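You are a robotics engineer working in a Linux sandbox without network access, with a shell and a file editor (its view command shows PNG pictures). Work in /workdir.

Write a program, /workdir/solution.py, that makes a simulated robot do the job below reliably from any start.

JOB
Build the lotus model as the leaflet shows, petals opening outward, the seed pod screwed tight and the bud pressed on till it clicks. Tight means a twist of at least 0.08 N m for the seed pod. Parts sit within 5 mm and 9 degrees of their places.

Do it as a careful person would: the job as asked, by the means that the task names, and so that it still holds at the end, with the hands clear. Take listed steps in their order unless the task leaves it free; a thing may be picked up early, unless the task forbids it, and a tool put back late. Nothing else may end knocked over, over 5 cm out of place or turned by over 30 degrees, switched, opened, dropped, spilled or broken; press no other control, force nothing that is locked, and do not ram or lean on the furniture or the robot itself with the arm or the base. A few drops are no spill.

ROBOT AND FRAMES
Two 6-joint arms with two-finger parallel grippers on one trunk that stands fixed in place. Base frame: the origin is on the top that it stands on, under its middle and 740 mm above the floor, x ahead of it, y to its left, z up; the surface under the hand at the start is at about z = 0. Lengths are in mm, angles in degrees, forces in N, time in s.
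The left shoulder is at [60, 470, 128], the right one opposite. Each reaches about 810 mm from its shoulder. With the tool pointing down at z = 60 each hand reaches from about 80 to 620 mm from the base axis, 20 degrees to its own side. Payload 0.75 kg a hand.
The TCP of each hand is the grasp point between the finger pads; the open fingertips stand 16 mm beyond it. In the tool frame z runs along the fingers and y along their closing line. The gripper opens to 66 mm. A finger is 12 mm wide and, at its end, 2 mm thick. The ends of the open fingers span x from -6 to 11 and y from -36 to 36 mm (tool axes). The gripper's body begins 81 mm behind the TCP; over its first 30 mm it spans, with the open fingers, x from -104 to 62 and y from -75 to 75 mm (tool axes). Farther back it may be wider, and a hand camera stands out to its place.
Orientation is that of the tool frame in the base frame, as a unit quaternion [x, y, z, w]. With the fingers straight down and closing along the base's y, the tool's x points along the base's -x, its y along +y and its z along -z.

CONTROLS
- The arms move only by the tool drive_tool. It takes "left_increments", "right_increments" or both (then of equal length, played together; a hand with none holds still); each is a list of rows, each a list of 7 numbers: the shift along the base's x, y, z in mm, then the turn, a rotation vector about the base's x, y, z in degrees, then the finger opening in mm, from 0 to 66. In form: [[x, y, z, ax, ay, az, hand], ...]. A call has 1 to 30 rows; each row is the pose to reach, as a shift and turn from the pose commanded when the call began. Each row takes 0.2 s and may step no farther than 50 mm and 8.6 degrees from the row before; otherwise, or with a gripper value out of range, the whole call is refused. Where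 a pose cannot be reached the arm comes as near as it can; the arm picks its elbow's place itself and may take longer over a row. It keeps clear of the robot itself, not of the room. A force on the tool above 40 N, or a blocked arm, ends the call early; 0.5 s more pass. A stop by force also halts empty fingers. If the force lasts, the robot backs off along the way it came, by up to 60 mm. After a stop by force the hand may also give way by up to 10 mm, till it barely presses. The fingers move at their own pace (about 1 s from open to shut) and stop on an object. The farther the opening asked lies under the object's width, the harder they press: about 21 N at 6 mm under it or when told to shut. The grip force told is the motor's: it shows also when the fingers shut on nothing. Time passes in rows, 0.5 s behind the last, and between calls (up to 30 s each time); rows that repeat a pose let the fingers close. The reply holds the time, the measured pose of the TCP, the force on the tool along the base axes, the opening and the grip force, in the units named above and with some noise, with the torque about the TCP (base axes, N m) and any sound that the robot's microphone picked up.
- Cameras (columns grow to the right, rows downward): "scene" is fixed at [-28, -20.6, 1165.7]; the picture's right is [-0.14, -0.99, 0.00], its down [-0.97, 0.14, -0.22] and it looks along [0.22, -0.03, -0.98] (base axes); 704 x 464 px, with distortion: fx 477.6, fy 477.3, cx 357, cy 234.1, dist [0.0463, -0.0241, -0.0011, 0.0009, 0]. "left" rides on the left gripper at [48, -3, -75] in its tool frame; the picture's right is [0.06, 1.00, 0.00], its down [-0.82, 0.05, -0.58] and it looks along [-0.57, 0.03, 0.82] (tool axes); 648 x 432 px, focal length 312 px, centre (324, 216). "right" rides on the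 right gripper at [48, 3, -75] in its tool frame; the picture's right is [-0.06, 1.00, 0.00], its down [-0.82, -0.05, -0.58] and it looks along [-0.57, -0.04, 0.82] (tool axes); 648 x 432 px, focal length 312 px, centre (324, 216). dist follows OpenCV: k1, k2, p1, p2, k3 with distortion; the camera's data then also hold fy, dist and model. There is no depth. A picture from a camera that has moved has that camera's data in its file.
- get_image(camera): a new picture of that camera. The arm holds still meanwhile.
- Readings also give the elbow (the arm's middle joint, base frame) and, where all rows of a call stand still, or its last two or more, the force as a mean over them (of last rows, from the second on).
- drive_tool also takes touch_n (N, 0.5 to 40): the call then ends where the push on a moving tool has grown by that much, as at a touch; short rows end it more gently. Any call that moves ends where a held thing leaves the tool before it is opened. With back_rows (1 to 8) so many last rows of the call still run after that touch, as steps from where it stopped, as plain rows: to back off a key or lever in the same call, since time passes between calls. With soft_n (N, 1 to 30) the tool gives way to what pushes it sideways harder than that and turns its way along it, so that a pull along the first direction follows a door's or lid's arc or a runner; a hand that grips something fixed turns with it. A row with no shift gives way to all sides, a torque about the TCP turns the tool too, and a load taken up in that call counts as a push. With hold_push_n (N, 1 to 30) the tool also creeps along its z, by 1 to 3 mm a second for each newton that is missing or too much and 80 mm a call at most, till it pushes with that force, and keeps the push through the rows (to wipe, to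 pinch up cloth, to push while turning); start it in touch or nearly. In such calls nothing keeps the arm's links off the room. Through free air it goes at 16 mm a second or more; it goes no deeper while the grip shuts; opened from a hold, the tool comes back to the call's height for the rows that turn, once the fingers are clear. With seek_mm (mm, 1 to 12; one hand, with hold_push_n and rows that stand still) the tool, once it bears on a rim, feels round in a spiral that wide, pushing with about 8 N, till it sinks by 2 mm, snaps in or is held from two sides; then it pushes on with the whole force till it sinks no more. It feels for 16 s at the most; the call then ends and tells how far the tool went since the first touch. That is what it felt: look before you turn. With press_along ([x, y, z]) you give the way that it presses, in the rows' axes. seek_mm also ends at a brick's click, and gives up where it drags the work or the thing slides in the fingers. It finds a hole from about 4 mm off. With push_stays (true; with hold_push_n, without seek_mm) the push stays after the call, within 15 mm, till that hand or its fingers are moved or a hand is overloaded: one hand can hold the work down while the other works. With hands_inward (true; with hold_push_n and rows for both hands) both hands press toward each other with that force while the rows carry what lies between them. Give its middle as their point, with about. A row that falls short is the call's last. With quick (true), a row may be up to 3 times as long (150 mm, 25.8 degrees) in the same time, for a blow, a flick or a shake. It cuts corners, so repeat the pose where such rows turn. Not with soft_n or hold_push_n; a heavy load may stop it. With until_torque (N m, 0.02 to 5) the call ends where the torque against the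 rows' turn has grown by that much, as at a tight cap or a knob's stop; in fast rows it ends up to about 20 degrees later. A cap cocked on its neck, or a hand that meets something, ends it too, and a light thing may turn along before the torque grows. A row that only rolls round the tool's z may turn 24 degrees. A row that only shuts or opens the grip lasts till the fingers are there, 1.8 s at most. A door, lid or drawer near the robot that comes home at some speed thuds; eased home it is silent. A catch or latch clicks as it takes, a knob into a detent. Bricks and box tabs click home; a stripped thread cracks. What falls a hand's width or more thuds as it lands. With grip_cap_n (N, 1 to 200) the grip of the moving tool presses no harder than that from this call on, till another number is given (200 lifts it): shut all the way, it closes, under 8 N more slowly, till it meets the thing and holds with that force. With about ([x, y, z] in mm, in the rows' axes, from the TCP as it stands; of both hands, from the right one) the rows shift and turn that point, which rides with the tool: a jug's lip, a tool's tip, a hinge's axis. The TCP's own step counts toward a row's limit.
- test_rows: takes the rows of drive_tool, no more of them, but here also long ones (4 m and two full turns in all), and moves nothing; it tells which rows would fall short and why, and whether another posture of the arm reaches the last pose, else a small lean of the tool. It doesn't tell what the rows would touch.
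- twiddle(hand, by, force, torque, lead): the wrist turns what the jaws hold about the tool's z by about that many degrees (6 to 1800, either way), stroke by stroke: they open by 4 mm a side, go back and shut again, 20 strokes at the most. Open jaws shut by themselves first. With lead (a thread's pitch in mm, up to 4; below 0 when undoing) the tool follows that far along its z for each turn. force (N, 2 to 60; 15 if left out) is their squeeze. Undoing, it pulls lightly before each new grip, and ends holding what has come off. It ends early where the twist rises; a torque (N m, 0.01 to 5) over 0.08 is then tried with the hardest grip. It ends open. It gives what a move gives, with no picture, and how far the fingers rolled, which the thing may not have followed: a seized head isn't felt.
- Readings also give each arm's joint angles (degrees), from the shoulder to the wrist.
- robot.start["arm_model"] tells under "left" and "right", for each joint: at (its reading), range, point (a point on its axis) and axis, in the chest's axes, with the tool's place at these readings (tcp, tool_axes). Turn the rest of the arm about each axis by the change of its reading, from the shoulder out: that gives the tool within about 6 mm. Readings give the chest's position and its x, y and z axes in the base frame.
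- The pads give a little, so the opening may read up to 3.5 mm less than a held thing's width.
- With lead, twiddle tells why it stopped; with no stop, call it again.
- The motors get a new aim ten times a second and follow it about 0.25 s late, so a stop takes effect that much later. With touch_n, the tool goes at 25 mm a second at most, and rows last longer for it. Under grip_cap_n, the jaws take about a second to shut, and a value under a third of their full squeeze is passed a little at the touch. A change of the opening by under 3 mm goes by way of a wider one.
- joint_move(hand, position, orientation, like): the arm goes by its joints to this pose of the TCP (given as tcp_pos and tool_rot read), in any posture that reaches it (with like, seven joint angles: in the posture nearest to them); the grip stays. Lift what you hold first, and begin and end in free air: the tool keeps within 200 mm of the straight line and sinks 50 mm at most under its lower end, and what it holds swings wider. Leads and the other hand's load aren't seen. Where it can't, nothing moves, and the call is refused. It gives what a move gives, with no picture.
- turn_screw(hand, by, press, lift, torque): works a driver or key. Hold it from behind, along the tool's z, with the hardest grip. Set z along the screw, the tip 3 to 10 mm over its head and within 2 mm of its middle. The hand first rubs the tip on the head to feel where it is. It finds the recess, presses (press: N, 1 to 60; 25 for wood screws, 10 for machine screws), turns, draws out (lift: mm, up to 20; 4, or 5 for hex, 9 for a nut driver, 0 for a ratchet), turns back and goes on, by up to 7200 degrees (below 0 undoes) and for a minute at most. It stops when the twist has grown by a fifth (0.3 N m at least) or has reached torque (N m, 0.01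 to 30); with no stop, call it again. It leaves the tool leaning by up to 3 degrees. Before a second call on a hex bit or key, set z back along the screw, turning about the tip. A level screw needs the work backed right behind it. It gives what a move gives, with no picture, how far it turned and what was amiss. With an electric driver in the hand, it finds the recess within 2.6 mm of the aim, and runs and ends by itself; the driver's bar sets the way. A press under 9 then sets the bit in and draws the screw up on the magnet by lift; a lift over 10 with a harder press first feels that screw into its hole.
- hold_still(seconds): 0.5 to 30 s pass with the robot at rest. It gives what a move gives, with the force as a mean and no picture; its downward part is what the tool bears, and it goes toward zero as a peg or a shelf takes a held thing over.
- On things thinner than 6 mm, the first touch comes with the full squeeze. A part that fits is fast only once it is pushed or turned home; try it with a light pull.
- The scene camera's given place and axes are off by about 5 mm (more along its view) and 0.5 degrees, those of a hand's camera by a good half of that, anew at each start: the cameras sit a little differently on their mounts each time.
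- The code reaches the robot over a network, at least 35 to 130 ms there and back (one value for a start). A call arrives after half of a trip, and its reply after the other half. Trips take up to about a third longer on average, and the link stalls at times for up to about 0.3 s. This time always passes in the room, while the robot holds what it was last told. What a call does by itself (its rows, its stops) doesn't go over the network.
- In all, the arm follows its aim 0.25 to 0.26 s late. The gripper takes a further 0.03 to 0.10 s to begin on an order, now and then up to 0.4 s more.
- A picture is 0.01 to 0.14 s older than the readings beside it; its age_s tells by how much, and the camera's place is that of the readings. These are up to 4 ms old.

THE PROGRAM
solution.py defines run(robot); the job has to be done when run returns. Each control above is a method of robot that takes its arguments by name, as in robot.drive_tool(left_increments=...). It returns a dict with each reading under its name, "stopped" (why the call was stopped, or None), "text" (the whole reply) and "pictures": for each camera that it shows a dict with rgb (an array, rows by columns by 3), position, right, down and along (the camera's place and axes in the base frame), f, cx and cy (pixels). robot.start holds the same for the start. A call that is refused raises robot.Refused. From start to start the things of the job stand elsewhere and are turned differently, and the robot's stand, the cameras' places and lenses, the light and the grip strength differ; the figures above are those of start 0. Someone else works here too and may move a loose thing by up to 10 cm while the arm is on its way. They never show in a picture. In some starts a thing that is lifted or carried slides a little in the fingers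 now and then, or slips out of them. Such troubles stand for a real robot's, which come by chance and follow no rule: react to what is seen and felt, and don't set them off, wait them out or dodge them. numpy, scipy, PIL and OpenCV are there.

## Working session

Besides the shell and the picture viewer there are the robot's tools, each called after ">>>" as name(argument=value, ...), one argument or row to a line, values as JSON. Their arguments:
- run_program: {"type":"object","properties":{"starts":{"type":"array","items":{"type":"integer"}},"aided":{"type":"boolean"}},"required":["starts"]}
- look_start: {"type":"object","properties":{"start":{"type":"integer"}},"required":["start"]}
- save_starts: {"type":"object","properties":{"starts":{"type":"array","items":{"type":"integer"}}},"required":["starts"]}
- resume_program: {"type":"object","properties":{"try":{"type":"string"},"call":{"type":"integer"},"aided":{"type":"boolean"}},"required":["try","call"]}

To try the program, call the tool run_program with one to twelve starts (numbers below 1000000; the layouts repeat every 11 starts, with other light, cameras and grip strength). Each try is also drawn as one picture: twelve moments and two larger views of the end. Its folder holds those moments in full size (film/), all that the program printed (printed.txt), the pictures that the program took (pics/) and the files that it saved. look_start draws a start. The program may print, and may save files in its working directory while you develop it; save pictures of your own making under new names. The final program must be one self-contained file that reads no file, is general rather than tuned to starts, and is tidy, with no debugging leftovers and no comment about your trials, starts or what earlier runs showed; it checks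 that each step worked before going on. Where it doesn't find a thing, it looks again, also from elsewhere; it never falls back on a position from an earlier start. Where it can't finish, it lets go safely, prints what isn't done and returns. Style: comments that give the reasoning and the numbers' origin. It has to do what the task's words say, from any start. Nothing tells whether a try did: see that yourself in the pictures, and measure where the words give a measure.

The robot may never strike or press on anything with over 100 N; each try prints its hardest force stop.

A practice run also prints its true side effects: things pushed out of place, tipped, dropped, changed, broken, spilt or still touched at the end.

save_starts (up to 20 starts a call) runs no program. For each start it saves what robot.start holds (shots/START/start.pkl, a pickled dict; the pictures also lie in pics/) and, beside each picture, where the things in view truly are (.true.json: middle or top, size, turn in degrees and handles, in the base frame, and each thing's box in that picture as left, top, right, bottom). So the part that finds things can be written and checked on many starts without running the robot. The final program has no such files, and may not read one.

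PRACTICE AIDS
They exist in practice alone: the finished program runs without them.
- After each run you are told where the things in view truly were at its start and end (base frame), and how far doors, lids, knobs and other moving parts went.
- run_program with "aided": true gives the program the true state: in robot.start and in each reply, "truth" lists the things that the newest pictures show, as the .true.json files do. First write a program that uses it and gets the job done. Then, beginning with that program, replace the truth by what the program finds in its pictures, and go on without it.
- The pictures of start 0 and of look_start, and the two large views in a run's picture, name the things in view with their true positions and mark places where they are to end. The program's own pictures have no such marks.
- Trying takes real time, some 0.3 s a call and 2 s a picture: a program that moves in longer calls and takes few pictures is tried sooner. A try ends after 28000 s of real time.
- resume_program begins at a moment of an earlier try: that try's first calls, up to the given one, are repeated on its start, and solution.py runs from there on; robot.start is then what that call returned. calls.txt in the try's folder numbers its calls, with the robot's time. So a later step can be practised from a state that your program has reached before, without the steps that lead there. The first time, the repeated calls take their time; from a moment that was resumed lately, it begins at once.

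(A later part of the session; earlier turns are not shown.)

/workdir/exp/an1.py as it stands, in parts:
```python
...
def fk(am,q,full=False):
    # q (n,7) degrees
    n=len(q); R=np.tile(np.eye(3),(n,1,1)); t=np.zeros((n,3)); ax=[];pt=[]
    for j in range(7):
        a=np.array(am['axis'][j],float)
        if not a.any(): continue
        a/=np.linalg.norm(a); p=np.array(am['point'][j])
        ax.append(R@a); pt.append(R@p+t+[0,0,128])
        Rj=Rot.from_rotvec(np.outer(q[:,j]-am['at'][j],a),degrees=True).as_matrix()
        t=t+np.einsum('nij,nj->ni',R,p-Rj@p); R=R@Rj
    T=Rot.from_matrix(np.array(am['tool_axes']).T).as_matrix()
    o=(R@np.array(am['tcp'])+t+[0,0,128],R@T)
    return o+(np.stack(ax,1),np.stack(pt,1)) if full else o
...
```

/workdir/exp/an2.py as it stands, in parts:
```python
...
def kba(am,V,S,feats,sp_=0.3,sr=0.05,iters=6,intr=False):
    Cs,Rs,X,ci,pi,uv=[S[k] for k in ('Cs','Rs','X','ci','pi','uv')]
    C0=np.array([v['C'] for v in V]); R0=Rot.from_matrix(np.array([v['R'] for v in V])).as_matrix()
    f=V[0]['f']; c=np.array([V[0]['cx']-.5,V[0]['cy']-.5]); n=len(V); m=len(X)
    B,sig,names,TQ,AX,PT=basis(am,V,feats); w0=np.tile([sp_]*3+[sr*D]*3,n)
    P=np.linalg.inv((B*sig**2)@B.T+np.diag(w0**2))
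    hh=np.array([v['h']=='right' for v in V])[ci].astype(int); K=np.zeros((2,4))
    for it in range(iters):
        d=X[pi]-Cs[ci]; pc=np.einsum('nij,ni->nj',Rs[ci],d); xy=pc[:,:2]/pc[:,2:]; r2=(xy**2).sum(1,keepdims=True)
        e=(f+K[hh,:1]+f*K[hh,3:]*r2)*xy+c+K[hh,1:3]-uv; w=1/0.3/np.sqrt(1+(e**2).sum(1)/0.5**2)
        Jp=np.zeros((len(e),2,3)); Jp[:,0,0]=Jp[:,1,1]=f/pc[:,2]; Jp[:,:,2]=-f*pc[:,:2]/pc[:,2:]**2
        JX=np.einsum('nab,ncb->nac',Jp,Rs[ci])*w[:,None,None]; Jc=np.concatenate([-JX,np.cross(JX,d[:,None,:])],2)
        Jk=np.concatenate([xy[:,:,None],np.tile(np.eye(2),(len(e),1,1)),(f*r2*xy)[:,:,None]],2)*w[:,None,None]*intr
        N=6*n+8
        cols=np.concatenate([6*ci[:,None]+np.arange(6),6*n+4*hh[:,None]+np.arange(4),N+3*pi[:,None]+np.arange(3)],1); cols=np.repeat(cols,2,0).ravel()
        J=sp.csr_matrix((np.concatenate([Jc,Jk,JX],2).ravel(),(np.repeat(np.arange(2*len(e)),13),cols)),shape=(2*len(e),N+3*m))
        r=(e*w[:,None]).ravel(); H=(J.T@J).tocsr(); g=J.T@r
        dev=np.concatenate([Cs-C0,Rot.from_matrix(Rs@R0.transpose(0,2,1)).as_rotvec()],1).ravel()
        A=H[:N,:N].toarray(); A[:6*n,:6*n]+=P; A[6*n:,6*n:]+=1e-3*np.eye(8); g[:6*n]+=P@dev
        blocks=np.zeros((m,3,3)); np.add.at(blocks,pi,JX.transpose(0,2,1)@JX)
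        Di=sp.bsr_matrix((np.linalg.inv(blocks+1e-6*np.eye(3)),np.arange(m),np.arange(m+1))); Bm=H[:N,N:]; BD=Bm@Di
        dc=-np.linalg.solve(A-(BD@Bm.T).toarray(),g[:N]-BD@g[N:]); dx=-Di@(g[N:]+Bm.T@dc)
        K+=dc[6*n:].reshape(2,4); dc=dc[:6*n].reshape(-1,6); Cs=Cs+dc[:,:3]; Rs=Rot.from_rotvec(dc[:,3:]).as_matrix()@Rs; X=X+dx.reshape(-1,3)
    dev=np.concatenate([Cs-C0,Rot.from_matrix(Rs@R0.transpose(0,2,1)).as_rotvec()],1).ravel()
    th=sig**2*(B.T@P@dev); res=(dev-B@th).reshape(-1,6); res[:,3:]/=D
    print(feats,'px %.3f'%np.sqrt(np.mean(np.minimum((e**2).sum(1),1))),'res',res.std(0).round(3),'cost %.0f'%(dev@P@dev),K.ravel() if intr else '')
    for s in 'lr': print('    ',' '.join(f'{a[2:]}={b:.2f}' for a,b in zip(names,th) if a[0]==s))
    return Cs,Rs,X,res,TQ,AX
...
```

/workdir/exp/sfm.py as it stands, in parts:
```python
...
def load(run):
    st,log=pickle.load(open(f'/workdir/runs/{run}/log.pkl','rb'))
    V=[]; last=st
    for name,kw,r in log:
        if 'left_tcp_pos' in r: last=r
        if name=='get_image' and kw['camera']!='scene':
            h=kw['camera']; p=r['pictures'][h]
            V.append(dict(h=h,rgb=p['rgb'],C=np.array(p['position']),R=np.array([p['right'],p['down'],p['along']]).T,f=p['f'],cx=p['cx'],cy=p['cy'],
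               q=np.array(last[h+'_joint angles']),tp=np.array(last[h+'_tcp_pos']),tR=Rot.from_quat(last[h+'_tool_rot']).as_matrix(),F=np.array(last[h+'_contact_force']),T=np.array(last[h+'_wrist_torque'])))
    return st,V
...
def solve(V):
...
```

```bash
cd /workdir; cat > src/00_head.py <<'EOF'
"""Builds the lotus model with two soft arms.

Lengths are in mm and angles in degrees.  A pose is a 4x4 matrix in the base frame.
"""
import itertools
import math

import cv2
import numpy as np
from scipy import sparse
from scipy.spatial import cKDTree
from scipy.spatial.transform import Rotation

cv2.setNumThreads(1)
RAD = math.pi / 180
HANDS = ("left", "right")
X, Y, Z = np.eye(3)


class Failed(Exception):
    """A step did not work; the caller looks again or gives the step up."""

EOF
cat > src/10_geometry.py <<'EOF'

# ---------------------------------------------------------------- geometry

def pose(at=(0, 0, 0), rot=None):
    out = np.eye(4)
    out[:3, 3] = at
    if rot is not None:
        out[:3, :3] = rot
    return out


def spin(vector):
    """Rotation matrix of a rotation vector in degrees."""
    return cv2.Rodrigues(np.asarray(vector, float) * RAD)[0]


def turn_of(rot):
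    """Rotation vector, in degrees, of a rotation matrix."""
    return Rotation.from_matrix(rot).as_rotvec(degrees=True)


def turned(axis, angle):
    return pose(rot=spin(np.asarray(axis) * angle))


def inverse(frame):
    return pose(-frame[:3, :3].T @ frame[:3, 3], frame[:3, :3].T)


def apply(frame, points):
    return np.asarray(points) @ frame[:3, :3].T + frame[:3, 3]


def shifted(frame, by):
    return pose(frame[:3, 3] + by, frame[:3, :3])


def nudged(frame, twist):
    """The frame shifted by twist[:3] and turned about its own origin by twist[3:] (base axes)."""
    return pose(frame[:3, 3] + twist[:3], spin(twist[3:]) @ frame[:3, :3])


def twist_between(start, end):
    return np.r_[end[:3, 3] - start[:3, 3], turn_of(end[:3, :3] @ start[:3, :3].T)]


def norm(vector):
    return float(np.linalg.norm(vector))


def unit(vector):
    return vector / np.maximum(np.linalg.norm(vector, axis=-1, keepdims=True), 1e-9)


def wrap(angle, period=360.0):
    return (angle + period / 2) % period - period / 2


def heading(vector):
    return math.degrees(math.atan2(vector[1], vector[0]))


def angle_between(a, b):
    return math.degrees(math.acos(np.clip(unit(a) @ unit(b), -1, 1)))


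def flat(angle):
    """Level unit vector with this heading."""
    return np.array([math.cos(angle * RAD), math.sin(angle * RAD), 0.0])


def hand_pose(at, yaw, pitch=0.0, roll=0.0):
    """Tool pose whose camera looks along the heading yaw; pitch 0 has the fingers straight down."""
    return pose(at, spin(Z * yaw) @ spin(Y * (180 - pitch)) @ spin(Z * roll))

EOF
cat > src/20_arm.py <<'EOF'

# ---------------------------------------------------------------- the arms

# Link sizes, as robot.start["arm_model"] gives them: the upper arm is cranked forward.
CRANK, UPPER, FOREARM, HAND = 59.55, 300.0, 300.0, 199.75
# Joints are counted right-handed here; the left arm reads three of them mirrored.
READ_SIGNS = {"left": np.array([-1, 1, 1, -1, 1, -1]), "right": np.ones(6)}
READ_SLOTS = [0, 1, 3, 4, 5, 6]
# The arm model's ranges less a margin for sag and offsets; the elbow is kept from full stretch,
# where the arm sways for long.
LOWEST = np.array([-170, -98, 24, -168, -99, -168])
HIGHEST = np.array([170, 66, 172, 168, 121, 168])
# Half the width of each joint's friction band, and the scatter of a small move, in degrees.
FRICTION = np.array([0.12, 0.55, 0.3, 0.09, 0.19, 0.08])
SCATTER = np.array([0.09, 0.16, 0.12, 0.09, 0.11, 0.11])
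ROW_MM, ROW_DEG = 42.0, 7.6       # a row may step 50 mm and 8.6 degrees; friction adds to it


def about_axis(index, angles):
    c, s = np.cos(angles * RAD), np.sin(angles * RAD)
    i, j = (index + 1) % 3, (index + 2) % 3
    out = np.zeros(np.shape(angles) + (3, 3))
    out[..., index, index] = 1
    out[..., i, i] = out[..., j, j] = c
    out[..., j, i], out[..., i, j] = s, -s
    return out


def chain(shoulder, joints):
    """Tool poses, joint axes and points on those axes, for joint angles of shape (..., 6)."""
    joints = np.asarray(joints, float)
    rot = np.eye(3)
    at = np.broadcast_to(shoulder, joints.shape[:-1] + (3,))
    links = ((2, (0, 0, 0)), (1, (CRANK, 0, UPPER)), (1, (0, 0, FOREARM)),
             (2, (0, 0, 0)), (1, (0, 0, 0)), (2, (0, 0, HAND)))
    axes, points = [], []
    for k, (axis, link) in enumerate(links):
        rot = rot @ about_axis(axis, joints[..., k])
        axes.append(rot[..., axis])
        points.append(at)
        at = at + rot @ np.array(link, float)
    tool = np.zeros(joints.shape[:-1] + (4, 4))
    tool[..., :3, :3], tool[..., :3, 3], tool[..., 3, 3] = rot, at, 1
    return tool, np.stack(axes, -2), np.stack(points, -2)


def unchain(shoulder, tool, near=None):
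    """Joint angles for a tool pose, the wrist on the branch next to `near`; None out of reach."""
    wrist = tool[:3, 3] - HAND * tool[:3, 2] - shoulder
    upper, crank = math.hypot(CRANK, UPPER), math.atan2(CRANK, UPPER)
    bend = (wrist @ wrist - upper ** 2 - FOREARM ** 2) / (2 * upper * FOREARM)
    if abs(bend) > 1:
        return None
    bend = math.acos(bend)
    lean = (math.atan2(math.hypot(wrist[0], wrist[1]), wrist[2])
            - math.atan2(FOREARM * math.sin(bend), upper + FOREARM * math.cos(bend)))
    arm = [heading(wrist), (lean - crank) / RAD, (bend + crank) / RAD]
    rest = (spin(Z * arm[0]) @ spin(Y * (arm[1] + arm[2]))).T @ tool[:3, :3]
    hand = np.array([math.atan2(rest[1, 2], rest[0, 2]), math.acos(np.clip(rest[2, 2], -1, 1)),
                     math.atan2(rest[2, 1], -rest[2, 0])]) / RAD
    if near is not None:
        other = wrap(hand * [1, -1, 1] + [180, 0, 180])
        if abs(wrap(other[0] - near[3])) < abs(wrap(hand[0] - near[3])):
            hand = other
    return np.r_[arm, hand]


def within_range(joints):
    return joints is not None and bool(np.all(joints > LOWEST) and np.all(joints < HIGHEST))


class Arm:
    """One arm: where it truly is, and how to get it to a place in spite of friction.

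    The readings are off by a fixed angle in each joint and a slight tilt of the arm's foot.
    Calibration fills in `offsets`, `foot` and `mount`; all poses in and out are then true ones.
    """

    def __init__(self, link, name):
        self.link, self.name = link, name
        self.side = 1 if name == "left" else -1
        start = link.robot.start
        self.shoulder = np.add(start["arm_model"][name]["point"][1], start["chest position"]).round()
        self.offsets = np.zeros(6)
        self.foot = np.eye(4)
        self.mount = np.eye(4)             # correction to the camera's given place, in the tool frame
        self.gap = min(66.0, start[name + "_opening"])
        self.read(start)
        self.aim = self.joints - self.sag(self.joints)

    def read(self, reply):
        """The TCP's place is read finer than the joint angles, so the joints are fitted to it."""
        self.reply = reply
        coarse = np.array(reply[self.name + "_joint angles"])[READ_SLOTS] * READ_SIGNS[self.name]
        tool, axes, points = chain(self.shoulder, coarse)
        told = pose(reply[self.name + "_tcp_pos"], Rotation.from_quat(reply[self.name + "_tool_rot"]).as_matrix())
        weight = np.r_[[1 / 0.12] * 3, [1 / 0.06] * 3]
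        jacobian = np.c_[np.cross(axes, tool[:3, 3] - points) * RAD, axes].T * weight[:, None]
        self.joints = coarse + np.linalg.solve(jacobian.T @ jacobian + np.eye(6) / 0.04 ** 2,
                                               jacobian.T @ (weight * twist_between(tool, told)))
        self.opening = reply[self.name + "_opening"]
        self.force = np.array(reply[self.name + "_contact_force"])

    @property
    def tool(self):
        return self.tool_at(self.joints)

    def tool_at(self, joints):
        return self.foot @ chain(self.shoulder, joints + self.offsets)[0]

    def joints_for(self, tool, near=None):
        joints = unchain(self.shoulder, inverse(self.foot) @ tool, near)
        return None if joints is None else joints - self.offsets

    def reach(self, joints):
        """How far out the arm's weight hangs: 1 with the wrist 300 mm from the shoulder's axis."""
        lean, bend = joints[1] * RAD, (joints[1] + joints[2]) * RAD
        return (1.5 * (CRANK * math.cos(lean) + UPPER * math.sin(lean)) + FOREARM * math.sin(bend)) / 330

    def sag(self, joints):
        """Only the shoulder's sag changes enough with posture to matter."""
        return np.array([0, 0.7 * self.reach(joints), 0, 0, 0, 0])

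    def friction(self, joints):
        return FRICTION + [0, 0.22 * abs(self.reach(joints)), 0, 0, 0, 0]

    def pull(self):
        """How far each motor's aim lies beyond its joint."""
        return self.aim + self.sag(self.joints) - self.joints

    def forget_aim(self):
        """After a stop or a call that moves by itself, the aim is about where the arm is."""
        self.aim = self.joints - self.sag(self.joints)

    def aims_along(self, path, gain=6.0):
        """Aims that lead each joint by its friction band in the direction in which it has to move."""
        band = self.friction(self.joints)
        pull, before, aims = np.clip(self.pull(), -band, band), self.joints, []
        for joints in path:
            band = self.friction(joints)
            pull = np.clip(pull + gain * (joints - before), -band, band)
            aims.append(joints + pull - self.sag(joints))
            before = joints
        return aims

    def rows(self, aims):
        """drive_tool rows for these aims, with more rows put in where a step is too long."""
        fine, before = [], self.aim
        for aim in aims:
            step = twist_between(*chain(self.shoulder, [before, aim])[0])
            count = max(1, math.ceil(max(norm(step[:3]) / 48, norm(step[3:]) / 8.3)))
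            fine += [before + (aim - before) * k / count for k in range(1, count + 1)]
            before = aim
        return fine

    def paced(self, path, speed=1.0):
        """Resamples a path of joint angles into rows that speed up and slow down gently."""
        path = np.vstack([self.joints, *path])
        dense = np.vstack([np.linspace(a, b, 2 + int(np.abs(b - a).max() / 2))[1:] for a, b in zip(path, path[1:])])
        dense = np.vstack([path[:1], dense])
        tools = chain(self.shoulder, dense)[0]
        turns = Rotation.from_matrix(tools[1:, :3, :3] @ tools[:-1, :3, :3].transpose(0, 2, 1)).magnitude() / RAD
        steps = np.max([np.linalg.norm(np.diff(tools[:, :3, 3], axis=0), axis=1) / ROW_MM, turns / ROW_DEG,
                        np.abs(np.diff(dense, axis=0)).max(1) / 10], axis=0) / speed
        along = np.r_[0, np.cumsum(steps + 1e-9)]
        count = math.ceil(along[-1] + 1.5)
        pace = np.minimum(np.minimum(np.arange(count) + 1, count - np.arange(count)) * 0.45 - 0.2, 1)
        while pace.sum() < along[-1]:
            pace = np.insert(pace, len(pace) // 2, 1)
        stops = np.cumsum(pace) / pace.sum() * along[-1]
        return list(np.stack([np.interp(stops, along, dense[:, k]) for k in range(6)], 1))

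    def line(self, start, end, step=12.0):
        """Joint angles along a straight move of the TCP from the joints `start`; None if out of range."""
        first = self.tool_at(start)
        twist = twist_between(first, end)
        count = 1 + int(max(norm(twist[:3]) / step, norm(twist[3:]) / 6))
        path = [start]
        for k in range(1, count + 1):
            joints = self.joints_for(nudged(first, twist * k / count), path[-1])
            if not within_range(joints) or np.abs(joints - path[-1]).max() > 35:
                return None
            path.append(joints)
        return path[1:]

    def follow(self, path, speed=1.0, rest=0, **options):
        aims = self.aims_along(self.paced(path, speed))
        return self.link.drive({self: aims + aims[-1:] * rest}, **options)

    def slide_to(self, tool, speed=0.5, **options):
        path = self.line(self.joints, tool)
        if path is None:
            raise Failed("the %s arm can't reach that far" % self.name)
        return self.follow(path, speed, **options)

    def settle(self, goal, point=(0, 0, 0), slack=(0.3, 0.3, 0.8, 0.7), tries=8):
        """Trims the pose till `point` (tool frame) is within the slack: x, y, z in mm and degrees.

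        Every joint that moves lands a little off, so each round moves only the set of joints that
        promises the smallest error, which mostly leaves the stiff-running shoulder alone.
        """
        weight = 1 / np.r_[slack[:3], [slack[3]] * 3]
        for attempt in range(tries + 1):
            tool = self.tool
            error = weight * twist_between(tool @ pose(point), goal @ pose(point))
            if max(norm(error[:2]), abs(error[2]), norm(error[3:])) < 1:
                return True
            if attempt == tries:
                return False
            _, axes, points = chain(self.shoulder, self.joints + self.offsets)
            jacobian = np.c_[np.cross(axes, apply(tool, point) - points) * RAD, axes].T * weight[:, None]
            noise = ((jacobian * SCATTER) ** 2).sum(0)
            best, least = None, np.inf
            for chosen in itertools.product((False, True), repeat=6):
                chosen = np.array(chosen)
                if chosen.any():
                    part = jacobian[:, chosen]
                    step = np.linalg.solve(part.T @ part + 0.05 * np.eye(chosen.sum()), part.T @ error)
                    cost = norm(error - part @ step) ** 2 + 0.5 * noise[chosen].sum()
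                    if cost < least:
                        best, least = np.zeros(6), cost
                        best[chosen] = step
            aim = self.aims_along([self.joints + best], gain=12.0)[0]
            self.link.drive({self: [(self.aim + aim) / 2, aim]})

    def grip(self, gap, **options):
        """Moves only the fingers; such a row lasts till they are there."""
        self.gap = float(np.clip(gap, 0, 66))
        return self.link.drive({self: [self.aim] * 2}, free=False, **options)


class Link:
    """The calls to the robot; keeps both arms' readings and aims up to date."""

    def __init__(self, robot):
        self.robot = robot
        self.arms = [Arm(self, name) for name in HANDS]

    def call(self, control, **arguments):
        reply = getattr(self.robot, control)(**arguments)
        for arm in self.arms:
            arm.read(reply)
        return reply

    def drive(self, moves, free=True, **options):
        """Plays aims, given per arm.  `free`: nothing is touched, so no joint lags beyond its friction."""
        moves = {arm: arm.rows(aims) for arm, aims in moves.items()}
        count = max(len(aims) for aims in moves.values())
        per_call = math.ceil(count / math.ceil(count / 21))     # 21 rows turn less than half a turn
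        for first in range(0, count, per_call):
            arguments = {}
            for arm, aims in moves.items():
                aims = (aims + aims[-1:] * count)[first:min(first + per_call, count)]
                tools = chain(arm.shoulder, [arm.aim] + aims)[0]
                arguments[arm.name + "_increments"] = [[*twist_between(tools[0], tool).tolist(), arm.gap]
                                                       for tool in tools[1:]]
                arm.aim = aims[-1]
            reply = self.call("drive_tool", **arguments, **options)
            cut = reply["stopped"] or any("out of reach" in key for key in reply)
            for arm in moves:
                if cut or "hold_push_n" in options:
                    arm.forget_aim()
                elif free:
                    band = arm.friction(arm.joints)
                    arm.aim = arm.aim + np.clip(arm.pull(), -band, band) - arm.pull()
            if cut:
                return dict(reply, stopped=reply["stopped"] or "out of reach")
        return reply

    def look(self, arm):
        return View(arm, self.robot.get_image(camera=arm.name)["pictures"][arm.name])

EOF
cat > src/30_calib.py <<'EOF'

# ---------------------------------------------------------------- pictures and calibration

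class View:
    """A hand camera's picture.  Its true pose follows the arm's calibration."""

    def __init__(self, arm, picture):
        self.arm, self.joints, self.opening = arm, arm.joints.copy(), arm.opening
        self.rgb = np.ascontiguousarray(picture["rgb"], np.uint8)
        axes = np.array([picture["right"], picture["down"], picture["along"]], float).T
        self.told = pose(picture["position"], Rotation.from_matrix(axes).as_matrix())
        self.f = picture["f"]
        self.centre = np.array([picture["cx"], picture["cy"]]) - 0.5      # pixel centres lie on whole numbers
        self.locate()

    def locate(self):
        self.tool = self.arm.tool_at(self.joints)
        in_tool = inverse(chain(self.arm.shoulder, self.joints)[0]) @ self.told
        mount = self.arm.mount
        self.camera = self.tool @ pose(in_tool[:3, 3] + mount[:3, 3], mount[:3, :3] @ in_tool[:3, :3])

    def project(self, points):
        local = (np.asarray(points) - self.camera[:3, 3]) @ self.camera[:3, :3]
        depth = np.maximum(local[..., 2:], 1e-3)
        return self.f * local[..., :2] / depth + self.centre

    def rays(self, pixels):
        pixels = np.asarray(pixels, float)
        local = np.concatenate([(pixels - self.centre) / self.f, np.ones(pixels.shape[:-1] + (1,))], -1)
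        return unit(local @ self.camera[:3, :3].T)

    def at_height(self, pixels, z):
        rays, eye = self.rays(pixels), self.camera[:3, 3]
        return eye + rays * ((z - eye[2]) / np.minimum(rays[..., 2:], -1e-3))


def feature_tracks(views):
    """SIFT features followed through the views, as (view index, track index, pixel) arrays."""
    sift = cv2.SIFT_create(800, contrastThreshold=0.025, enable_precise_upscale=True)
    found = []
    for view in views:
        same = np.array([other.rgb.max(2) for other in views if other.arm is view.arm])
        fingers = cv2.dilate((np.percentile(same, 75, axis=0) < 85).astype(np.uint8), np.ones((11, 11), np.uint8))
        keys, codes = sift.detectAndCompute(cv2.cvtColor(view.rgb, cv2.COLOR_RGB2GRAY), 1 - fingers)
        codes = np.zeros((0, 128), np.float32) if codes is None else np.sqrt(codes / codes.sum(1, keepdims=True))
        found.append((np.array([key.pt for key in keys]).reshape(-1, 2), codes))
    parent = {}

    def root(node):
        while parent.setdefault(node, node) != node:
            parent[node] = parent[parent[node]]
            node = parent[node]
        return node

    for i, j in itertools.combinations(range(len(views)), 2):
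        (pixels_i, codes_i), (pixels_j, codes_j) = found[i], found[j]
        if min(len(codes_i), len(codes_j)) < 20:
            continue
        distance = 2 - 2 * codes_i @ codes_j.T
        rows, nearest = np.arange(len(codes_i)), distance.argmin(1)
        best = distance[rows, nearest]
        mutual = distance.argmin(0)[nearest] == rows
        distance[rows, nearest] = 9
        a = rows[mutual & (best < 0.55 * distance.min(1))]
        b = nearest[a]
        # The readings are good to some degrees, which rules out gross mismatches.
        ray_a, ray_b = views[i].rays(pixels_i[a]), views[j].rays(pixels_j[b])
        line = views[j].camera[:3, 3] - views[i].camera[:3, 3]
        plausible = np.abs(unit(np.cross(ray_a, ray_b)) @ line) < 55
        a, b = a[plausible], b[plausible]
        if len(a) < 14:
            continue
        _, inliers = cv2.findFundamentalMat(pixels_i[a], pixels_j[b], cv2.USAC_FAST, 1.0, 0.99, 300)
        if inliers is not None and inliers.sum() >= 12:
            for m, n in zip(a[inliers.ravel() > 0], b[inliers.ravel() > 0]):
                parent[root((i, m))] = root((j, n))
    groups = {}
    for node in list(parent):
        groups.setdefault(root(node), []).append(node)
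    tracks = []
    for nodes in groups.values():
        seen = [i for i, _ in nodes]
        nodes = [(i, m) for i, m in nodes if seen.count(i) == 1]
        if len(nodes) >= 3:
            tracks.append(nodes)
    if len(tracks) < 80:
        raise Failed("too few features to calibrate on")
    return (np.array([i for nodes in tracks for i, _ in nodes]),
            np.array([k for k, nodes in enumerate(tracks) for _ in nodes]),
            np.array([found[i][0][m] for nodes in tracks for i, m in nodes]))


def crossing(eyes, rays, track):
    """The point nearest to each track's rays, and how well they fix it."""
    across = np.eye(3) - rays[:, :, None] * rays[:, None, :]
    normal, target = np.zeros((track.max() + 1, 3, 3)), np.zeros((track.max() + 1, 3))
    np.add.at(normal, track, across)
    np.add.at(target, track, np.einsum("nij,nj->ni", across, eyes))
    return np.linalg.solve(normal + 1e-9 * np.eye(3), target[..., None])[..., 0], np.linalg.eigvalsh(normal)[:, 0]


# Expected size of an arm's errors: six joint offsets, the foot's shift and tilt, the camera's shift and turn.
ARM_SPREAD = np.r_[0.8, 0.8, 0.8, 2, 2, 3, [0.5] * 3, 0.4, 0.4, [2.5] * 3, [0.3] * 3]
VIEW_SPREAD = np.r_[[0.18] * 3, [0.03] * 3]      # what is left over in a single view


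def arm_effects(view):
    """How the camera's pose (shift, turn) changes with each of the arm's errors."""
    arm, eye = view.arm, view.camera[:3, 3]
    _, axes, points = chain(arm.shoulder, view.joints + arm.offsets)
    tool_axes, none = view.tool[:3, :3].T, np.zeros((3, 3))
    tilt = np.eye(3)[:2]
    return np.vstack([np.c_[np.cross(axes, eye - points) * RAD, axes], np.c_[np.eye(3), none],
                      np.c_[np.cross(tilt, eye - arm.shoulder) * RAD, tilt],
                      np.c_[tool_axes, none], np.c_[none, tool_axes]]).T


def calibrate(arms, views):
    """Bundle adjustment in which the cameras' poses hang on the arms' errors.  Returns the 3D features."""
    which, track, pixels = feature_tracks(views)
    count, size = len(views), len(ARM_SPREAD)
    errors, leftover = np.zeros(2 * size), np.zeros((count, 6))
    f, centre = views[0].f, views[0].centre
    for tolerance in (25, 12, 6, 3, 2, 1.2, 0.8, 0.6, 0.5, 0.5):
        cameras = np.array([nudged(view.camera, rest) for view, rest in zip(views, leftover)])
        eyes, axes = cameras[which, :3, 3], cameras[which, :3, :3]
        rays = unit(np.einsum("nij,nj->ni", axes, np.c_[(pixels - centre) / f, np.ones(len(pixels))]))
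        good = np.ones(len(track), bool)
        for _ in range(2):
            points, firmness = crossing(eyes, rays * good[:, None], track) if good.all() else crossing(
                np.where(good[:, None], eyes, points[track]), rays, track)
            offset = points[track] - eyes
            local = np.einsum("nij,ni->nj", axes, offset)
            depth = np.maximum(local[:, 2:], 1)
            miss = f * local[:, :2] / depth + centre - pixels
            good = (firmness[track] > 0.03) & (depth[:, 0] > 60) & (np.linalg.norm(miss, axis=1) < 5 * tolerance)
        good &= np.bincount(track, good)[track] >= 3
        weight = good / 0.35 / np.sqrt(1 + (miss ** 2).sum(1) / tolerance ** 2) / max(1, tolerance / 2)
        lens = np.zeros((len(miss), 2, 3))
        lens[:, 0, 0] = lens[:, 1, 1] = f / depth[:, 0]
        lens[:, :, 2] = -f * local[:, :2] / depth ** 2
        by_point = np.einsum("nab,ncb->nac", lens, axes) * weight[:, None, None]
        by_camera = np.concatenate([-by_point, np.cross(by_point, offset[:, None]) * RAD], 2)
        rows, shape = np.arange(len(miss) + 1), 2 * len(miss)
        cam = sparse.bsr_matrix((by_camera, which, rows), shape=(shape, 6 * count)).tocsr()
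        pnt = sparse.bsr_matrix((by_point, track, rows), shape=(shape, 3 * len(points))).tocsr()
        blocks = np.tile(1e-6 * np.eye(3), (len(points), 1, 1))
        np.add.at(blocks, track, by_point.transpose(0, 2, 1) @ by_point)
        loose = sparse.bsr_matrix((np.linalg.inv(blocks), np.arange(len(points)), np.arange(len(points) + 1)))
        residual, mixed = (miss * weight[:, None]).ravel(), cam.T @ pnt
        normal = (cam.T @ cam - mixed @ loose @ mixed.T).toarray()          # the features are solved out
        slope = cam.T @ residual - mixed @ (loose @ (pnt.T @ residual))
        effects = np.zeros((count, 6, 2 * size))
        for k, view in enumerate(views):
            first = arms.index(view.arm) * size
            effects[k, :, first:first + size] = arm_effects(view)
        effects = np.c_[effects.reshape(6 * count, -1), np.eye(6 * count)]
        prior = 1 / np.r_[ARM_SPREAD, ARM_SPREAD, np.tile(VIEW_SPREAD, count)] ** 2
        step = -np.linalg.solve(effects.T @ normal @ effects + np.diag(prior),
                                effects.T @ slope + prior * np.r_[errors, leftover.ravel()])
        errors += step[:2 * size]
        leftover += step[2 * size:].reshape(-1, 6)
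        for arm, own in zip(arms, errors.reshape(2, -1)):
            arm.offsets = own[:6].copy()
            arm.foot = pose(arm.shoulder + own[6:9], spin([*own[9:11], 0])) @ pose(-arm.shoulder)
            arm.mount = pose(own[11:14], spin(own[14:]))
        for view in views:
            view.locate()
    if np.median(np.linalg.norm(miss[good], axis=1)) > 0.6 or good.sum() < 300:
        raise Failed("the calibration does not fit the pictures")
    DEBUG('calib', errors=errors.reshape(2, -1), leftover=leftover.std(0), n=int(good.sum()), px=float(np.median(np.linalg.norm(miss[good], axis=1))), per=np.bincount(which, good).astype(int))
    return points[(np.bincount(track, good) >= 3) & (firmness > 0.1)]

EOF
cat > dev.py <<'EOF'

# ======================= development only
import pickle as _pk, time as _time, os as _os, traceback as _tb
np.set_printoptions(precision=2, suppress=True, linewidth=170)
_REC = None
def DEBUG(tag, *a, **k):
    t = '%4d %5.0f' % (_REC.n, _REC.t) if _REC else ''
    print(t, tag, *[np.round(x, 2) if isinstance(x, (float, np.floating)) else x for x in a], *['%s=%s' % (n, np.round(v, 2) if isinstance(v, (float, np.floating)) else v) for n, v in k.items()], flush=True)
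class Recorder:
    def __init__(s, robot):
        global _REC
        s._r = robot; s.start = robot.start; s.Refused = robot.Refused; s.n = 0; s.t = robot.start.get('time', 0); _REC = s
        s._f = open('rec.pkl', 'wb'); _pk.dump(robot.start, s._f); s.truth = robot.start.get('truth'); s.seen = set(robot.start)
    def __getattr__(s, name):
        def f(**kw):
            r = getattr(s._r, name)(**kw); s.n += 1; s.t = r.get('time', s.t); s.truth = r.get('truth', s.truth)
            o = {k: v for k, v in r.items() if k != 'text'}
            if 'pictures' in o: o['pictures'] = {c: dict(p, rgb=cv2.imencode('.png', p['rgb'], [cv2.IMWRITE_PNG_COMPRESSION, 1])[1]) for c, p in o['pictures'].items()}
            _pk.dump((name, kw, o), s._f); s._f.flush()
            extra = {k: v for k, v in r.items() if k not in s.seen and k not in ('taken', 'truth', 'pictures') and 'allow a turn' not in k}
            if extra or r['stopped']: DEBUG('   reply', name, r['stopped'], extra)
            return r
        return f
def checkpoint(name, obj):
    link = obj.link if hasattr(obj, 'link') else obj; r = link.robot; link.robot = None
    _pk.dump((_REC.n, obj), open(name + '.ck', 'wb')); link.robot = r; DEBUG('checkpoint', name)
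class _U(_pk.Unpickler):
    def find_class(s, m, n): return globals()[n] if n in globals() and isinstance(globals()[n], type) else super().find_class(m, n)
def restore(path, robot=None):
    n, obj = _U(open(path, 'rb')).load(); link = obj.link if hasattr(obj, 'link') else obj; link.robot = robot
    if robot is not None: robot.n = n
    return obj
import sys as _sys, types as _types
if __name__ not in _sys.modules:
    _sys.modules[__name__] = _types.ModuleType(__name__)
def _publish(): _sys.modules[__name__].__dict__.update({k: v for k, v in globals().items() if isinstance(v, type)})
_publish()
EOF
cat > build.py <<'EOF'
import sys, glob, re
src=''.join(open(f).read() for f in sorted(glob.glob('/workdir/src/*.py')))
arg=sys.argv[1] if len(sys.argv)>1 else None
if arg=='final':
    src=re.sub(r'(?m)^\s*(DEBUG|CHECKPOINT)\(.*\n','',src)
    open('/workdir/solution.py','w').write(src.rstrip()+'\n')
else:
    dev=src+open('/workdir/dev.py').read()
    open('/workdir/exp/S.py','w').write(dev)
    if arg: open('/workdir/solution.py','w').write(dev+open(arg).read())
EOF
cat > exp/design.py <<'EOF'
import sys; sys.path.insert(0,'/workdir/exp')
from S import *
import pickle
class R: start=pickle.load(open('/workdir/shots/0/start.pkl','rb'))
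link=Link(R)
for arm in link.arms:
    print(arm.joints, twist_between(arm.tool,pose(R.start[arm.name+'_tcp_pos'],Rotation.from_quat(R.start[arm.name+'_tool_rot']).as_matrix())), arm.joints_for(arm.tool), arm.reach(arm.joints))
    for c in (arm.name,):
        v=View(arm,R.start['pictures'][c]); print(inverse(v.tool)@v.camera)
EOF
python3 build.py; python3 exp/design.py
```

```text
[ 0.15 -3.89 99.06  0.01 85.42  0.18] [-0.08  0.06 -0.06 -0.01 -0.02  0.03] [ 0.15 -3.89 99.06  0.01 85.42  0.18] 1.0830353660494894
[[  0.06  -0.82  -0.58  48.36]
 [  1.     0.05   0.04  -2.75]
 [ -0.    -0.58   0.82 -74.65]
 [  0.     0.     0.     1.  ]]
[ 10.48 -14.32  90.79   0.12 104.    10.29] [-0.01 -0.05  0.01  0.08 -0.01  0.01] [ 10.48 -14.32  90.79   0.12 104.    10.29] 0.8087228776623213
[[ -0.06  -0.82  -0.57  47.52]
 [  1.    -0.05  -0.03   2.17]
 [ -0.    -0.58   0.82 -75.62]
 [  0.     0.     0.     1.  ]]
```

```bash
cd /workdir; python3 - <<'EOF'
s=open('src/30_calib.py').read()
s=s.replace('''def crossing(eyes, rays, track):
    """The point nearest to each track's rays, and how well they fix it."""
    across = np.eye(3) - rays[:, :, None] * rays[:, None, :]
''','''def crossing(eyes, rays, track, weight):
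    """The point nearest to each track's rays, and how well they fix it."""
    across = (np.eye(3) - rays[:, :, None] * rays[:, None, :]) * weight[:, None, None]
''')
s=s.replace('''            points, firmness = crossing(eyes, rays * good[:, None], track) if good.all() else crossing(
                np.where(good[:, None], eyes, points[track]), rays, track)
''','''            points, firmness = crossing(eyes, rays, track, good + 1e-3)
''')
s+='''
# The survey, for the left arm and mirrored for the right: TCP, yaw, pitch, roll.  The views cover the
# table twice over and turn every wrist joint well, with the leaflet's print in most of them.
SURVEY = [((330, 520, 300), 0, -22, 0), ((430, 540, 280), 5, 12, 0), ((410, 420, 300), -30, 15, 15),
          ((470, 340, 270), -115, 5, 0), ((300, 330, 250), -55, 22, -20), ((270, 230, 250), 65, -5, 0),
          ((140, 230, 290), -5, -12, 0), ((260, 250, 300), -12, -4, 0), ((380, 200, 290), -12, 8, 0),
          ((380, 110, 250), -80, -10, 0), ((300, 60, 240), 30, 10, 0), ((240, 20, 240), 0, -3, 0),
          ((210, 150, 250), -90, 0, 0), ((250, 130, 230), -15, 40, 25), ((340, 130, 230), -30, 25, -25)]
HOME = ((300, 500, 300), 0, 0, 0)


def mirrored(arm, at, yaw, pitch, roll):
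    return hand_pose(np.multiply(at, [1, arm.side, 1]), yaw * arm.side, pitch, roll * arm.side)


def survey(link):
    """Each arm in turn photographs its half of the table, while the other waits at its side."""
    moves = {}
    for arm in link.arms:
        raised = arm.joints_for(shifted(arm.tool, Z * max(0, 280 - arm.tool[2, 3])))
        moves[arm] = arm.aims_along(arm.paced([raised, arm.joints_for(mirrored(arm, *HOME))]))
    link.drive(moves)
    views = []
    for arm in link.arms:
        for place in SURVEY:
            arm.follow([arm.joints_for(mirrored(arm, *place))], rest=2)
            views.append(link.look(arm))
        arm.follow([arm.joints_for(mirrored(arm, *HOME))])
    return views

'''
open('src/30_calib.py','w').write(s)
EOF
cat >> exp/design.py <<'EOF'
arm=link.arms[0]; prev=None
for p in [HOME]+SURVEY+[HOME]:
    j=arm.joints_for(mirrored(arm,*p)); 
    lo=None if prev is None else (chain(arm.shoulder,np.linspace(prev,j,20))[0][:,2,3].min(),chain(arm.shoulder,np.linspace(prev,j,20))[0][:,0,3].max())
    print(p,j,within_range(j),np.round(lo) if lo else ''); prev=j
EOF
python3 build.py; python3 exp/design.py | tail -17
cat > exp/e4.py <<'EOF'
def hop(arm, goal, safe=230):
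    j = arm.joints_for(goal)
    if not within_range(j): return False
    up = arm.line(arm.joints, shifted(arm.tool, Z*max(0, safe-arm.tool[2,3])))
    dn = arm.line(j, shifted(goal, Z*max(0, safe-goal[2,3])))
    if up is None or dn is None: return False
    arm.follow(up+dn[::-1]+[j], rest=2); return True
def run(robot):
    robot = Recorder(robot); link = Link(robot)
    views = survey(link); t=_time.process_time()
    pts = calibrate(link.arms, views); DEBUG('cpu', _time.process_time()-t)
    link.views=views; link.pts=pts
    checkpoint('cal', link)
    rng=np.random.default_rng(0)
    for arm in link.arms:
        for k in range(14):
            goal = mirrored(arm,(rng.uniform(200,420),rng.uniform(50,450),240),rng.uniform(-80,20),rng.uniform(-20,30),0)
            if not hop(arm, goal): continue
            n=robot.n; e0=twist_between(arm.tool,goal); ok=arm.settle(goal,(0,0,30)); e1=twist_between(arm.tool@pose((0,0,30)),goal@pose((0,0,30)))
            DEBUG('settle', e0, robot.n-n, ok, e1)
            errs=[]
            for s in range(4):
                goal=shifted(goal,-Z*3); arm.slide_to(goal,0.1); errs.append(twist_between(arm.tool@pose((0,0,30)),goal@pose((0,0,30)))[:3])
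            DEBUG('    down', *errs)
        hop(arm, mirrored(arm,*HOME))
EOF
python3 build.py exp/e4.py
```

```text
((300, 500, 300), 0, 0, 0) [  7.13 -20.61  97.12  -0.   103.49   7.13] True 
((330, 520, 300), 0, -22, 0) [  8.25  -1.11  80.33   3.66 122.52   9.62] False [300. 330.]
((430, 540, 280), 5, 12, 0) [11.42 -4.   85.57 -1.33 86.5   6.36] True [278. 430.]
((410, 420, 300), -30, 15, 15) [-4.52 -8.96 87.55 -6.4  87.82 39.96] True [280. 430.]
((470, 340, 270), -115, 5, 0) [-15.31  16.2   60.41  -5.08 104.19  98.48] True [270. 470.]
((300, 330, 250), -55, 22, -20) [-21.77 -27.84 115.14 -12.31  74.37  14.64] True [250. 470.]
((270, 230, 250), 65, -5, 0) [ -45.89   -8.85   95.91   -4.67   91.15 -111.06] True [250. 300.]
((140, 230, 290), -5, -12, 0) [-63.52 -15.58  95.52 -10.64 106.13 -60.94] True [250. 270.]
((260, 250, 300), -12, -4, 0) [-46.22  -8.22  85.54  -2.34 105.97 -34.8 ] True [290. 260.]
((380, 200, 290), -12, 8, 0) [-42.06   8.48  67.66   4.03  96.91 -29.33] True [290. 380.]
((380, 110, 250), -80, -10, 0) [-50.4   41.04  22.95   5.98 124.58  32.62] False [250. 389.]
((300, 60, 240), 30, 10, 0) [-63.83  25.51  52.24  10.23 102.72 -91.62] True [240. 380.]
((240, 20, 240), 0, -3, 0) [-67.06  29.46  45.17  -2.88 106.53 -67.85] True [239. 300.]
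((210, 150, 250), -90, 0, 0) [-64.89  -1.03  87.07  -0.    93.96  25.11] True [240. 240.]
((250, 130, 230), -15, 40, 25) [-77.86  -7.85 107.5   39.01  65.32 -49.9 ] True [228. 250.]
((340, 130, 230), -30, 25, -25) [-55.21   0.67  92.44  11.51  64.48 -53.12] True [226. 340.]
((300, 500, 300), 0, 0, 0) [  7.13 -20.61  97.12  -0.   103.49   7.13] True [230. 386.]
```

```bash
cd /workdir; sed -i 's/((330, 520, 300), 0, -22, 0)/((320, 520, 290), 0, -16, 0)/; s/((380, 110, 250), -80, -10, 0)/((360, 130, 240), -80, -3, 0)/' src/30_calib.py; python3 build.py exp/e4.py; python3 exp/design.py | grep False
```

```text
(no output)
```

>>> run_program(
  starts=[0,6,9],
)

```text
start 0: the program crashed; ended at 102 s after 63 calls; force stops 0; side effects: none; picture: runs/006_start0/film.png
truly, at the start (base frame, mm): blue pond base middle [216.0, -109.0, 13.0], turned 16.0 degrees; flower stem middle [363.0, 83.0, 70.0], turned -90.0 degrees; large petal middle [179.0, 48.0, 7.0], turned 43.0 degrees; large petal middle [496.0, 258.0, 3.0], turned -68.0 degrees; large petal middle [315.0, 163.0, 25.0], turned -19.0 degrees; large petal middle [420.0, 359.0, 3.0], turned 1.0 degrees; large petal middle [55.0, 322.0, 3.0], turned 43.0 degrees; large petal middle [149.0, 143.0, 3.0], turned 65.0 degrees; small petal middle [394.0, -452.0, 10.0], turned -171.0 degrees; small petal middle [450.0, -350.0, 3.0], turned 29.0 degrees; small petal middle [226.0, -535.0, 5.0], turned 142.0 degrees; small petal middle [292.0, -498.0, 19.0], turned -112.0 degrees; small petal middle [282.0, -593.0, 3.0], turned -42.0 degrees; small petal middle [356.0, -573.0, 3.0], turned 142.0 degrees; yellow stamen ring middle [300.0, -332.0, 20.0], turned 25.0 degrees; bud stalk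 middle [391.0, -395.0, 84.0], turned -90.0 degrees
truly, at the end (base frame, mm): blue pond base middle [216.0, -109.0, 13.0], turned 16.0 degrees; flower stem middle [363.0, 83.0, 70.0], turned -90.0 degrees; large petal middle [179.0, 48.0, 7.0], turned 43.0 degrees; large petal middle [496.0, 258.0, 3.0], turned -68.0 degrees; large petal middle [315.0, 163.0, 25.0], turned -19.0 degrees; large petal middle [420.0, 359.0, 3.0], turned 1.0 degrees; large petal middle [55.0, 322.0, 3.0], turned 43.0 degrees; large petal middle [149.0, 143.0, 3.0], turned 65.0 degrees; small petal middle [394.0, -452.0, 10.0], turned -171.0 degrees; small petal middle [450.0, -350.0, 3.0], turned 29.0 degrees; small petal middle [226.0, -535.0, 5.0], turned 142.0 degrees; small petal middle [292.0, -498.0, 19.0], turned -112.0 degrees; small petal middle [282.0, -593.0, 3.0], turned -42.0 degrees; small petal middle [356.0, -573.0, 3.0], turned 142.0 degrees; yellow stamen ring middle [300.0, -332.0, 20.0], turned 25.0 degrees; bud stalk middle [391.0, -395.0, 84.0], turned -90.0 degrees
4], 'right_mean force': [-6.67, 1.79, -3.92]}
  37    59    reply drive_tool None {'left_mean force': [3.26, -0.02, 0.77], 'right_mean force': [8.44, -0.13, 3.91]}
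  39    62    reply drive_tool None {'left_mean force': [2.58, -0.21, 0.69], 'right_mean force': [-9.57, -2.98, -5.36]}
  41    66    reply drive_tool None {'left_mean force': [2.57, -0.15, 0.48], 'right_mean force': [6.25, 1.83, 3.64]}
  43    70    reply drive_tool None {'left_mean force': [2.59, -0.01, 0.59], 'right_mean force': [-4.48, -4.97, -4.77]}
  45    74    reply drive_tool None {'left_mean force': [2.09, 0.1, 0.17], 'right_mean force': [3.11, 5.23, 1.38]}
  47    76    reply drive_tool None {'left_mean force': [2.31, 0.04, 0.44], 'right_mean force': [-4.74, -4.21, -4.49]}
  49    78    reply drive_tool None {'left_mean force': [2.02, -0.05, 0.22], 'right_mean force': [-6.64, -5.26, -4.43]}
  51    82    reply drive_tool None {'left_mean force': [1.8, -0.08, 0.27], 'right_mean force': [-7.76, -9.61, -5.98]}
  53    86    reply drive_tool None {'left_mean force': [1.3, -0.22, -0.16], 'right_mean force': [-4.64, -10.9, -4.97]}
  55    89    reply drive_tool None {'left_mean force': [1.52, -0.3, 0.51], 'right_mean force': [-3.7, -10.78, -4.87]}
  57    93    reply drive_tool None {'left_mean force': [1.42, 0.18, 0.32], 'right_mean force': [3.11, 8.52, 3.58]}
  59    96    reply drive_tool None {'left_mean force': [1.15, -0.26, 0.14], 'right_mean force': [2.26, 8.69, 2.31]}
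  61    98    reply drive_tool None {'left_mean force': [1.08, 0.04, 0.13], 'right_mean force': [-4.93, -6.36, -3.07]}
Traceback (most recent call last):
  File "solution.py", line 619, in run
    pts = calibrate(link.arms, views); DEBUG('cpu', _time.process_time()-t)
  File "solution.py", line 489, in calibrate
    which, track, pixels = feature_tracks(views)
                           ~~~~~~~~~~~~~~^^^^^^^
  File "solution.py", line 442, in feature_tracks
    _, inliers = cv2.findFundamentalMat(pixels_i[a], pixels_j[b], cv2.USAC_FAST, 1.0, 0.99, 300)
                 ~~~~~~~~~~~~~~~~~~~~~~^^^^^^^^^^^^^^^^^^^^^^^^^^^^^^^^^^^^^^^^^^^^^^^^^^^^^^^^^
cv2.error: OpenCV(4.12.0) /io/opencv/modules/calib3d/src/usac/estimator.cpp:353: error: (-215:Assertion failed) !model.empty() in function 'setModelParameters'

start 6: the program crashed; ended at 101 s after 63 calls; force stops 0; side effects: none; picture: runs/006_start6/film.png
truly, at the start (base frame, mm): blue pond base middle [328.0, -40.0, 13.0], turned -90.0 degrees; flower stem middle [495.0, 368.0, 58.0], turned -153.0 degrees; large petal middle [187.0, 118.0, 3.0], turned -100.0 degrees; large petal middle [237.0, 455.0, 3.0], turned 179.0 degrees; large petal middle [433.0, 56.0, 3.0], turned -13.0 degrees; large petal middle [126.0, 299.0, 3.0], turned -23.0 degrees; large petal middle [409.0, 431.0, 6.0], turned 98.0 degrees; large petal middle [425.0, 257.0, 11.0], turned 83.0 degrees; small petal middle [448.0, -164.0, 9.0], turned -128.0 degrees; small petal middle [199.0, -77.0, 3.0], turned 148.0 degrees; small petal middle [341.0, -289.0, 11.0], turned -136.0 degrees; small petal middle [204.0, -334.0, 3.0], turned -77.0 degrees; small petal middle [449.0, -457.0, 10.0], turned -163.0 degrees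; small petal middle [380.0, -500.0, 7.0], turned 109.0 degrees; yellow stamen ring middle [522.0, -313.0, 12.0], turned -90.0 degrees; bud stalk middle [441.0, -345.0, 84.0], turned -90.0 degrees
truly, at the end (base frame, mm): blue pond base middle [328.0, -40.0, 13.0], turned -90.0 degrees; flower stem middle [495.0, 368.0, 58.0], turned -153.0 degrees; large petal middle [187.0, 118.0, 3.0], turned -100.0 degrees; large petal middle [237.0, 455.0, 3.0], turned 179.0 degrees; large petal middle [433.0, 56.0, 3.0], turned -13.0 degrees; large petal middle [126.0, 299.0, 3.0], turned -23.0 degrees; large petal middle [409.0, 431.0, 6.0], turned 98.0 degrees; large petal middle [425.0, 257.0, 11.0], turned 83.0 degrees; small petal middle [448.0, -164.0, 9.0], turned -128.0 degrees; small petal middle [199.0, -77.0, 3.0], turned 148.0 degrees; small petal middle [341.0, -289.0, 11.0], turned -136.0 degrees; small petal middle [204.0, -334.0, 3.0], turned -77.0 degrees; small petal middle [449.0, -457.0, 10.0], turned -163.0 degrees; small petal middle [380.0, -500.0, 7.0], turned 109.0 degrees; yellow stamen ring middle [522.0, -313.0, 12.0], turned -90.0 degrees; bud stalk middle [441.0, -345.0, 84.0], turned -90.0 degrees
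0.49, 0.44], 'right_mean force': [-6.7, 1.45, -4.12]}
  37    59    reply drive_tool None {'left_mean force': [3.28, 0.64, 0.36], 'right_mean force': [7.65, -0.04, 4.4]}
  39    62    reply drive_tool None {'left_mean force': [2.94, 0.41, 0.56], 'right_mean force': [-10.53, -3.1, -7.15]}
  41    66    reply drive_tool None {'left_mean force': [2.86, 0.18, 0.7], 'right_mean force': [5.95, 1.13, 4.47]}
  43    70    reply drive_tool None {'left_mean force': [2.45, 0.25, 0.58], 'right_mean force': [-4.56, -5.65, -5.03]}
  45    73    reply drive_tool None {'left_mean force': [2.12, 0.14, 0.87], 'right_mean force': [0.72, 0.2, -5.04]}
  47    76    reply drive_tool None {'left_mean force': [1.83, -0.07, 0.28], 'right_mean force': [-4.56, -4.44, -4.96]}
  49    78    reply drive_tool None {'left_mean force': [1.76, 0.42, -0.09], 'right_mean force': [-6.61, -5.4, -4.92]}
  51    81    reply drive_tool None {'left_mean force': [1.97, 0.16, 0.39], 'right_mean force': [-8.28, -9.71, -7.22]}
  53    86    reply drive_tool None {'left_mean force': [1.43, 0.26, 0.22], 'right_mean force': [-5.19, -11.65, -6.23]}
  55    88    reply drive_tool None {'left_mean force': [1.89, 0.18, -0.04], 'right_mean force': [-5.5, -13.8, -7.39]}
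  57    92    reply drive_tool None {'left_mean force': [1.43, 0.32, 0.39], 'right_mean force': [3.33, 8.4, 4.5]}
  59    95    reply drive_tool None {'left_mean force': [1.27, 0.22, 0.27], 'right_mean force': [1.72, 8.04, 2.48]}
  61    98    reply drive_tool None {'left_mean force': [1.21, 0.24, 0.48], 'right_mean force': [-4.51, -6.11, -3.09]}
Traceback (most recent call last):
  File "solution.py", line 619, in run
    pts = calibrate(link.arms, views); DEBUG('cpu', _time.process_time()-t)
  File "solution.py", line 489, in calibrate
    which, track, pixels = feature_tracks(views)
                           ~~~~~~~~~~~~~~^^^^^^^
  File "solution.py", line 442, in feature_tracks
    _, inliers = cv2.findFundamentalMat(pixels_i[a], pixels_j[b], cv2.USAC_FAST, 1.0, 0.99, 300)
                 ~~~~~~~~~~~~~~~~~~~~~~^^^^^^^^^^^^^^^^^^^^^^^^^^^^^^^^^^^^^^^^^^^^^^^^^^^^^^^^^
cv2.error: OpenCV(4.12.0) /io/opencv/modules/calib3d/src/usac/estimator.cpp:353: error: (-215:Assertion failed) !model.empty() in function 'setModelParameters'

start 9: the program crashed; ended at 0 s after 0 calls; force stops 0; side effects: none; picture: runs/006_start9/film.png
truly, at the start (base frame, mm): blue pond base middle [340.0, -36.0, 13.0], turned -91.0 degrees; flower stem middle [512.0, 284.0, 58.0], turned -164.0 degrees; large petal middle [187.0, 214.0, 3.0], turned 82.0 degrees; large petal middle [298.0, 143.0, 11.0], turned -7.0 degrees; large petal middle [601.0, 328.0, 3.0], turned -84.0 degrees; large petal middle [177.0, 107.0, 3.0], turned 103.0 degrees; large petal middle [418.0, 263.0, 11.0], turned 50.0 degrees; small petal middle [276.0, -237.0, 11.0], turned 144.0 degrees; small petal middle [314.0, -157.0, 21.0], turned 65.0 degrees; small petal middle [425.0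, -444.0, 11.0], turned -92.0 degrees; small petal middle [503.0, -346.0, 3.0], turned -5.0 degrees; small petal middle [339.0, -532.0, 3.0], turned 33.0 degrees; small petal middle [222.0, -434.0, 3.0], turned -90.0 degrees; yellow stamen ring middle [567.0, -321.0, 12.0], turned 157.0 degrees; bud stalk middle [441.0, -345.0, 84.0], turned -90.0 degrees; round lotus leaf middle [411.0, -227.0, 45.0], turned -90.0 degrees
truly, at the end (base frame, mm): blue pond base middle [340.0, -36.0, 13.0], turned -91.0 degrees; flower stem middle [512.0, 284.0, 58.0], turned -164.0 degrees; large petal middle [187.0, 214.0, 3.0], turned 82.0 degrees; large petal middle [298.0, 143.0, 11.0], turned -7.0 degrees; large petal middle [601.0, 328.0, 3.0], turned -84.0 degrees; large petal middle [177.0, 107.0, 3.0], turned 103.0 degrees; large petal middle [418.0, 263.0, 11.0], turned 50.0 degrees; small petal middle [276.0, -237.0, 11.0], turned 144.0 degrees; small petal middle [314.0, -157.0, 21.0], turned 65.0 degrees; small petal middle [425.0, -444.0, 11.0], turned -92.0 degrees; small petal middle [503.0, -346.0, 3.0], turned -5.0 degrees; small petal middle [339.0, -532.0, 3.0], turned 33.0 degrees; small petal middle [222.0, -434.0, 3.0], turned -90.0 degrees; yellow stamen ring middle [567.0, -321.0, 12.0], turned 157.0 degrees; bud stalk middle [441.0, -345.0, 84.0], turned -90.0 degrees; round lotus leaf middle [411.0, -227.0, 45.0], turned -90.0 degrees
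Traceback (most recent call last):
  File "solution.py", line 618, in run
    views = survey(link); t=_time.process_time()
  File "solution.py", line 562, in survey
    moves[arm] = arm.aims_along(arm.paced([raised, arm.joints_for(mirrored(arm, *HOME))]))
                                ~~~~~~~~~^^^^^^^^^^^^^^^^^^^^^^^^^^^^^^^^^^^^^^^^^^^^^^^^
  File "solution.py", line 255, in paced
    path = np.vstack([self.joints, *path])
ValueError: all the input array dimensions except for the concatenation axis must match exactly, but along dimension 1, the array at index 0 has size 6 and the array at index 1 has size 1
```

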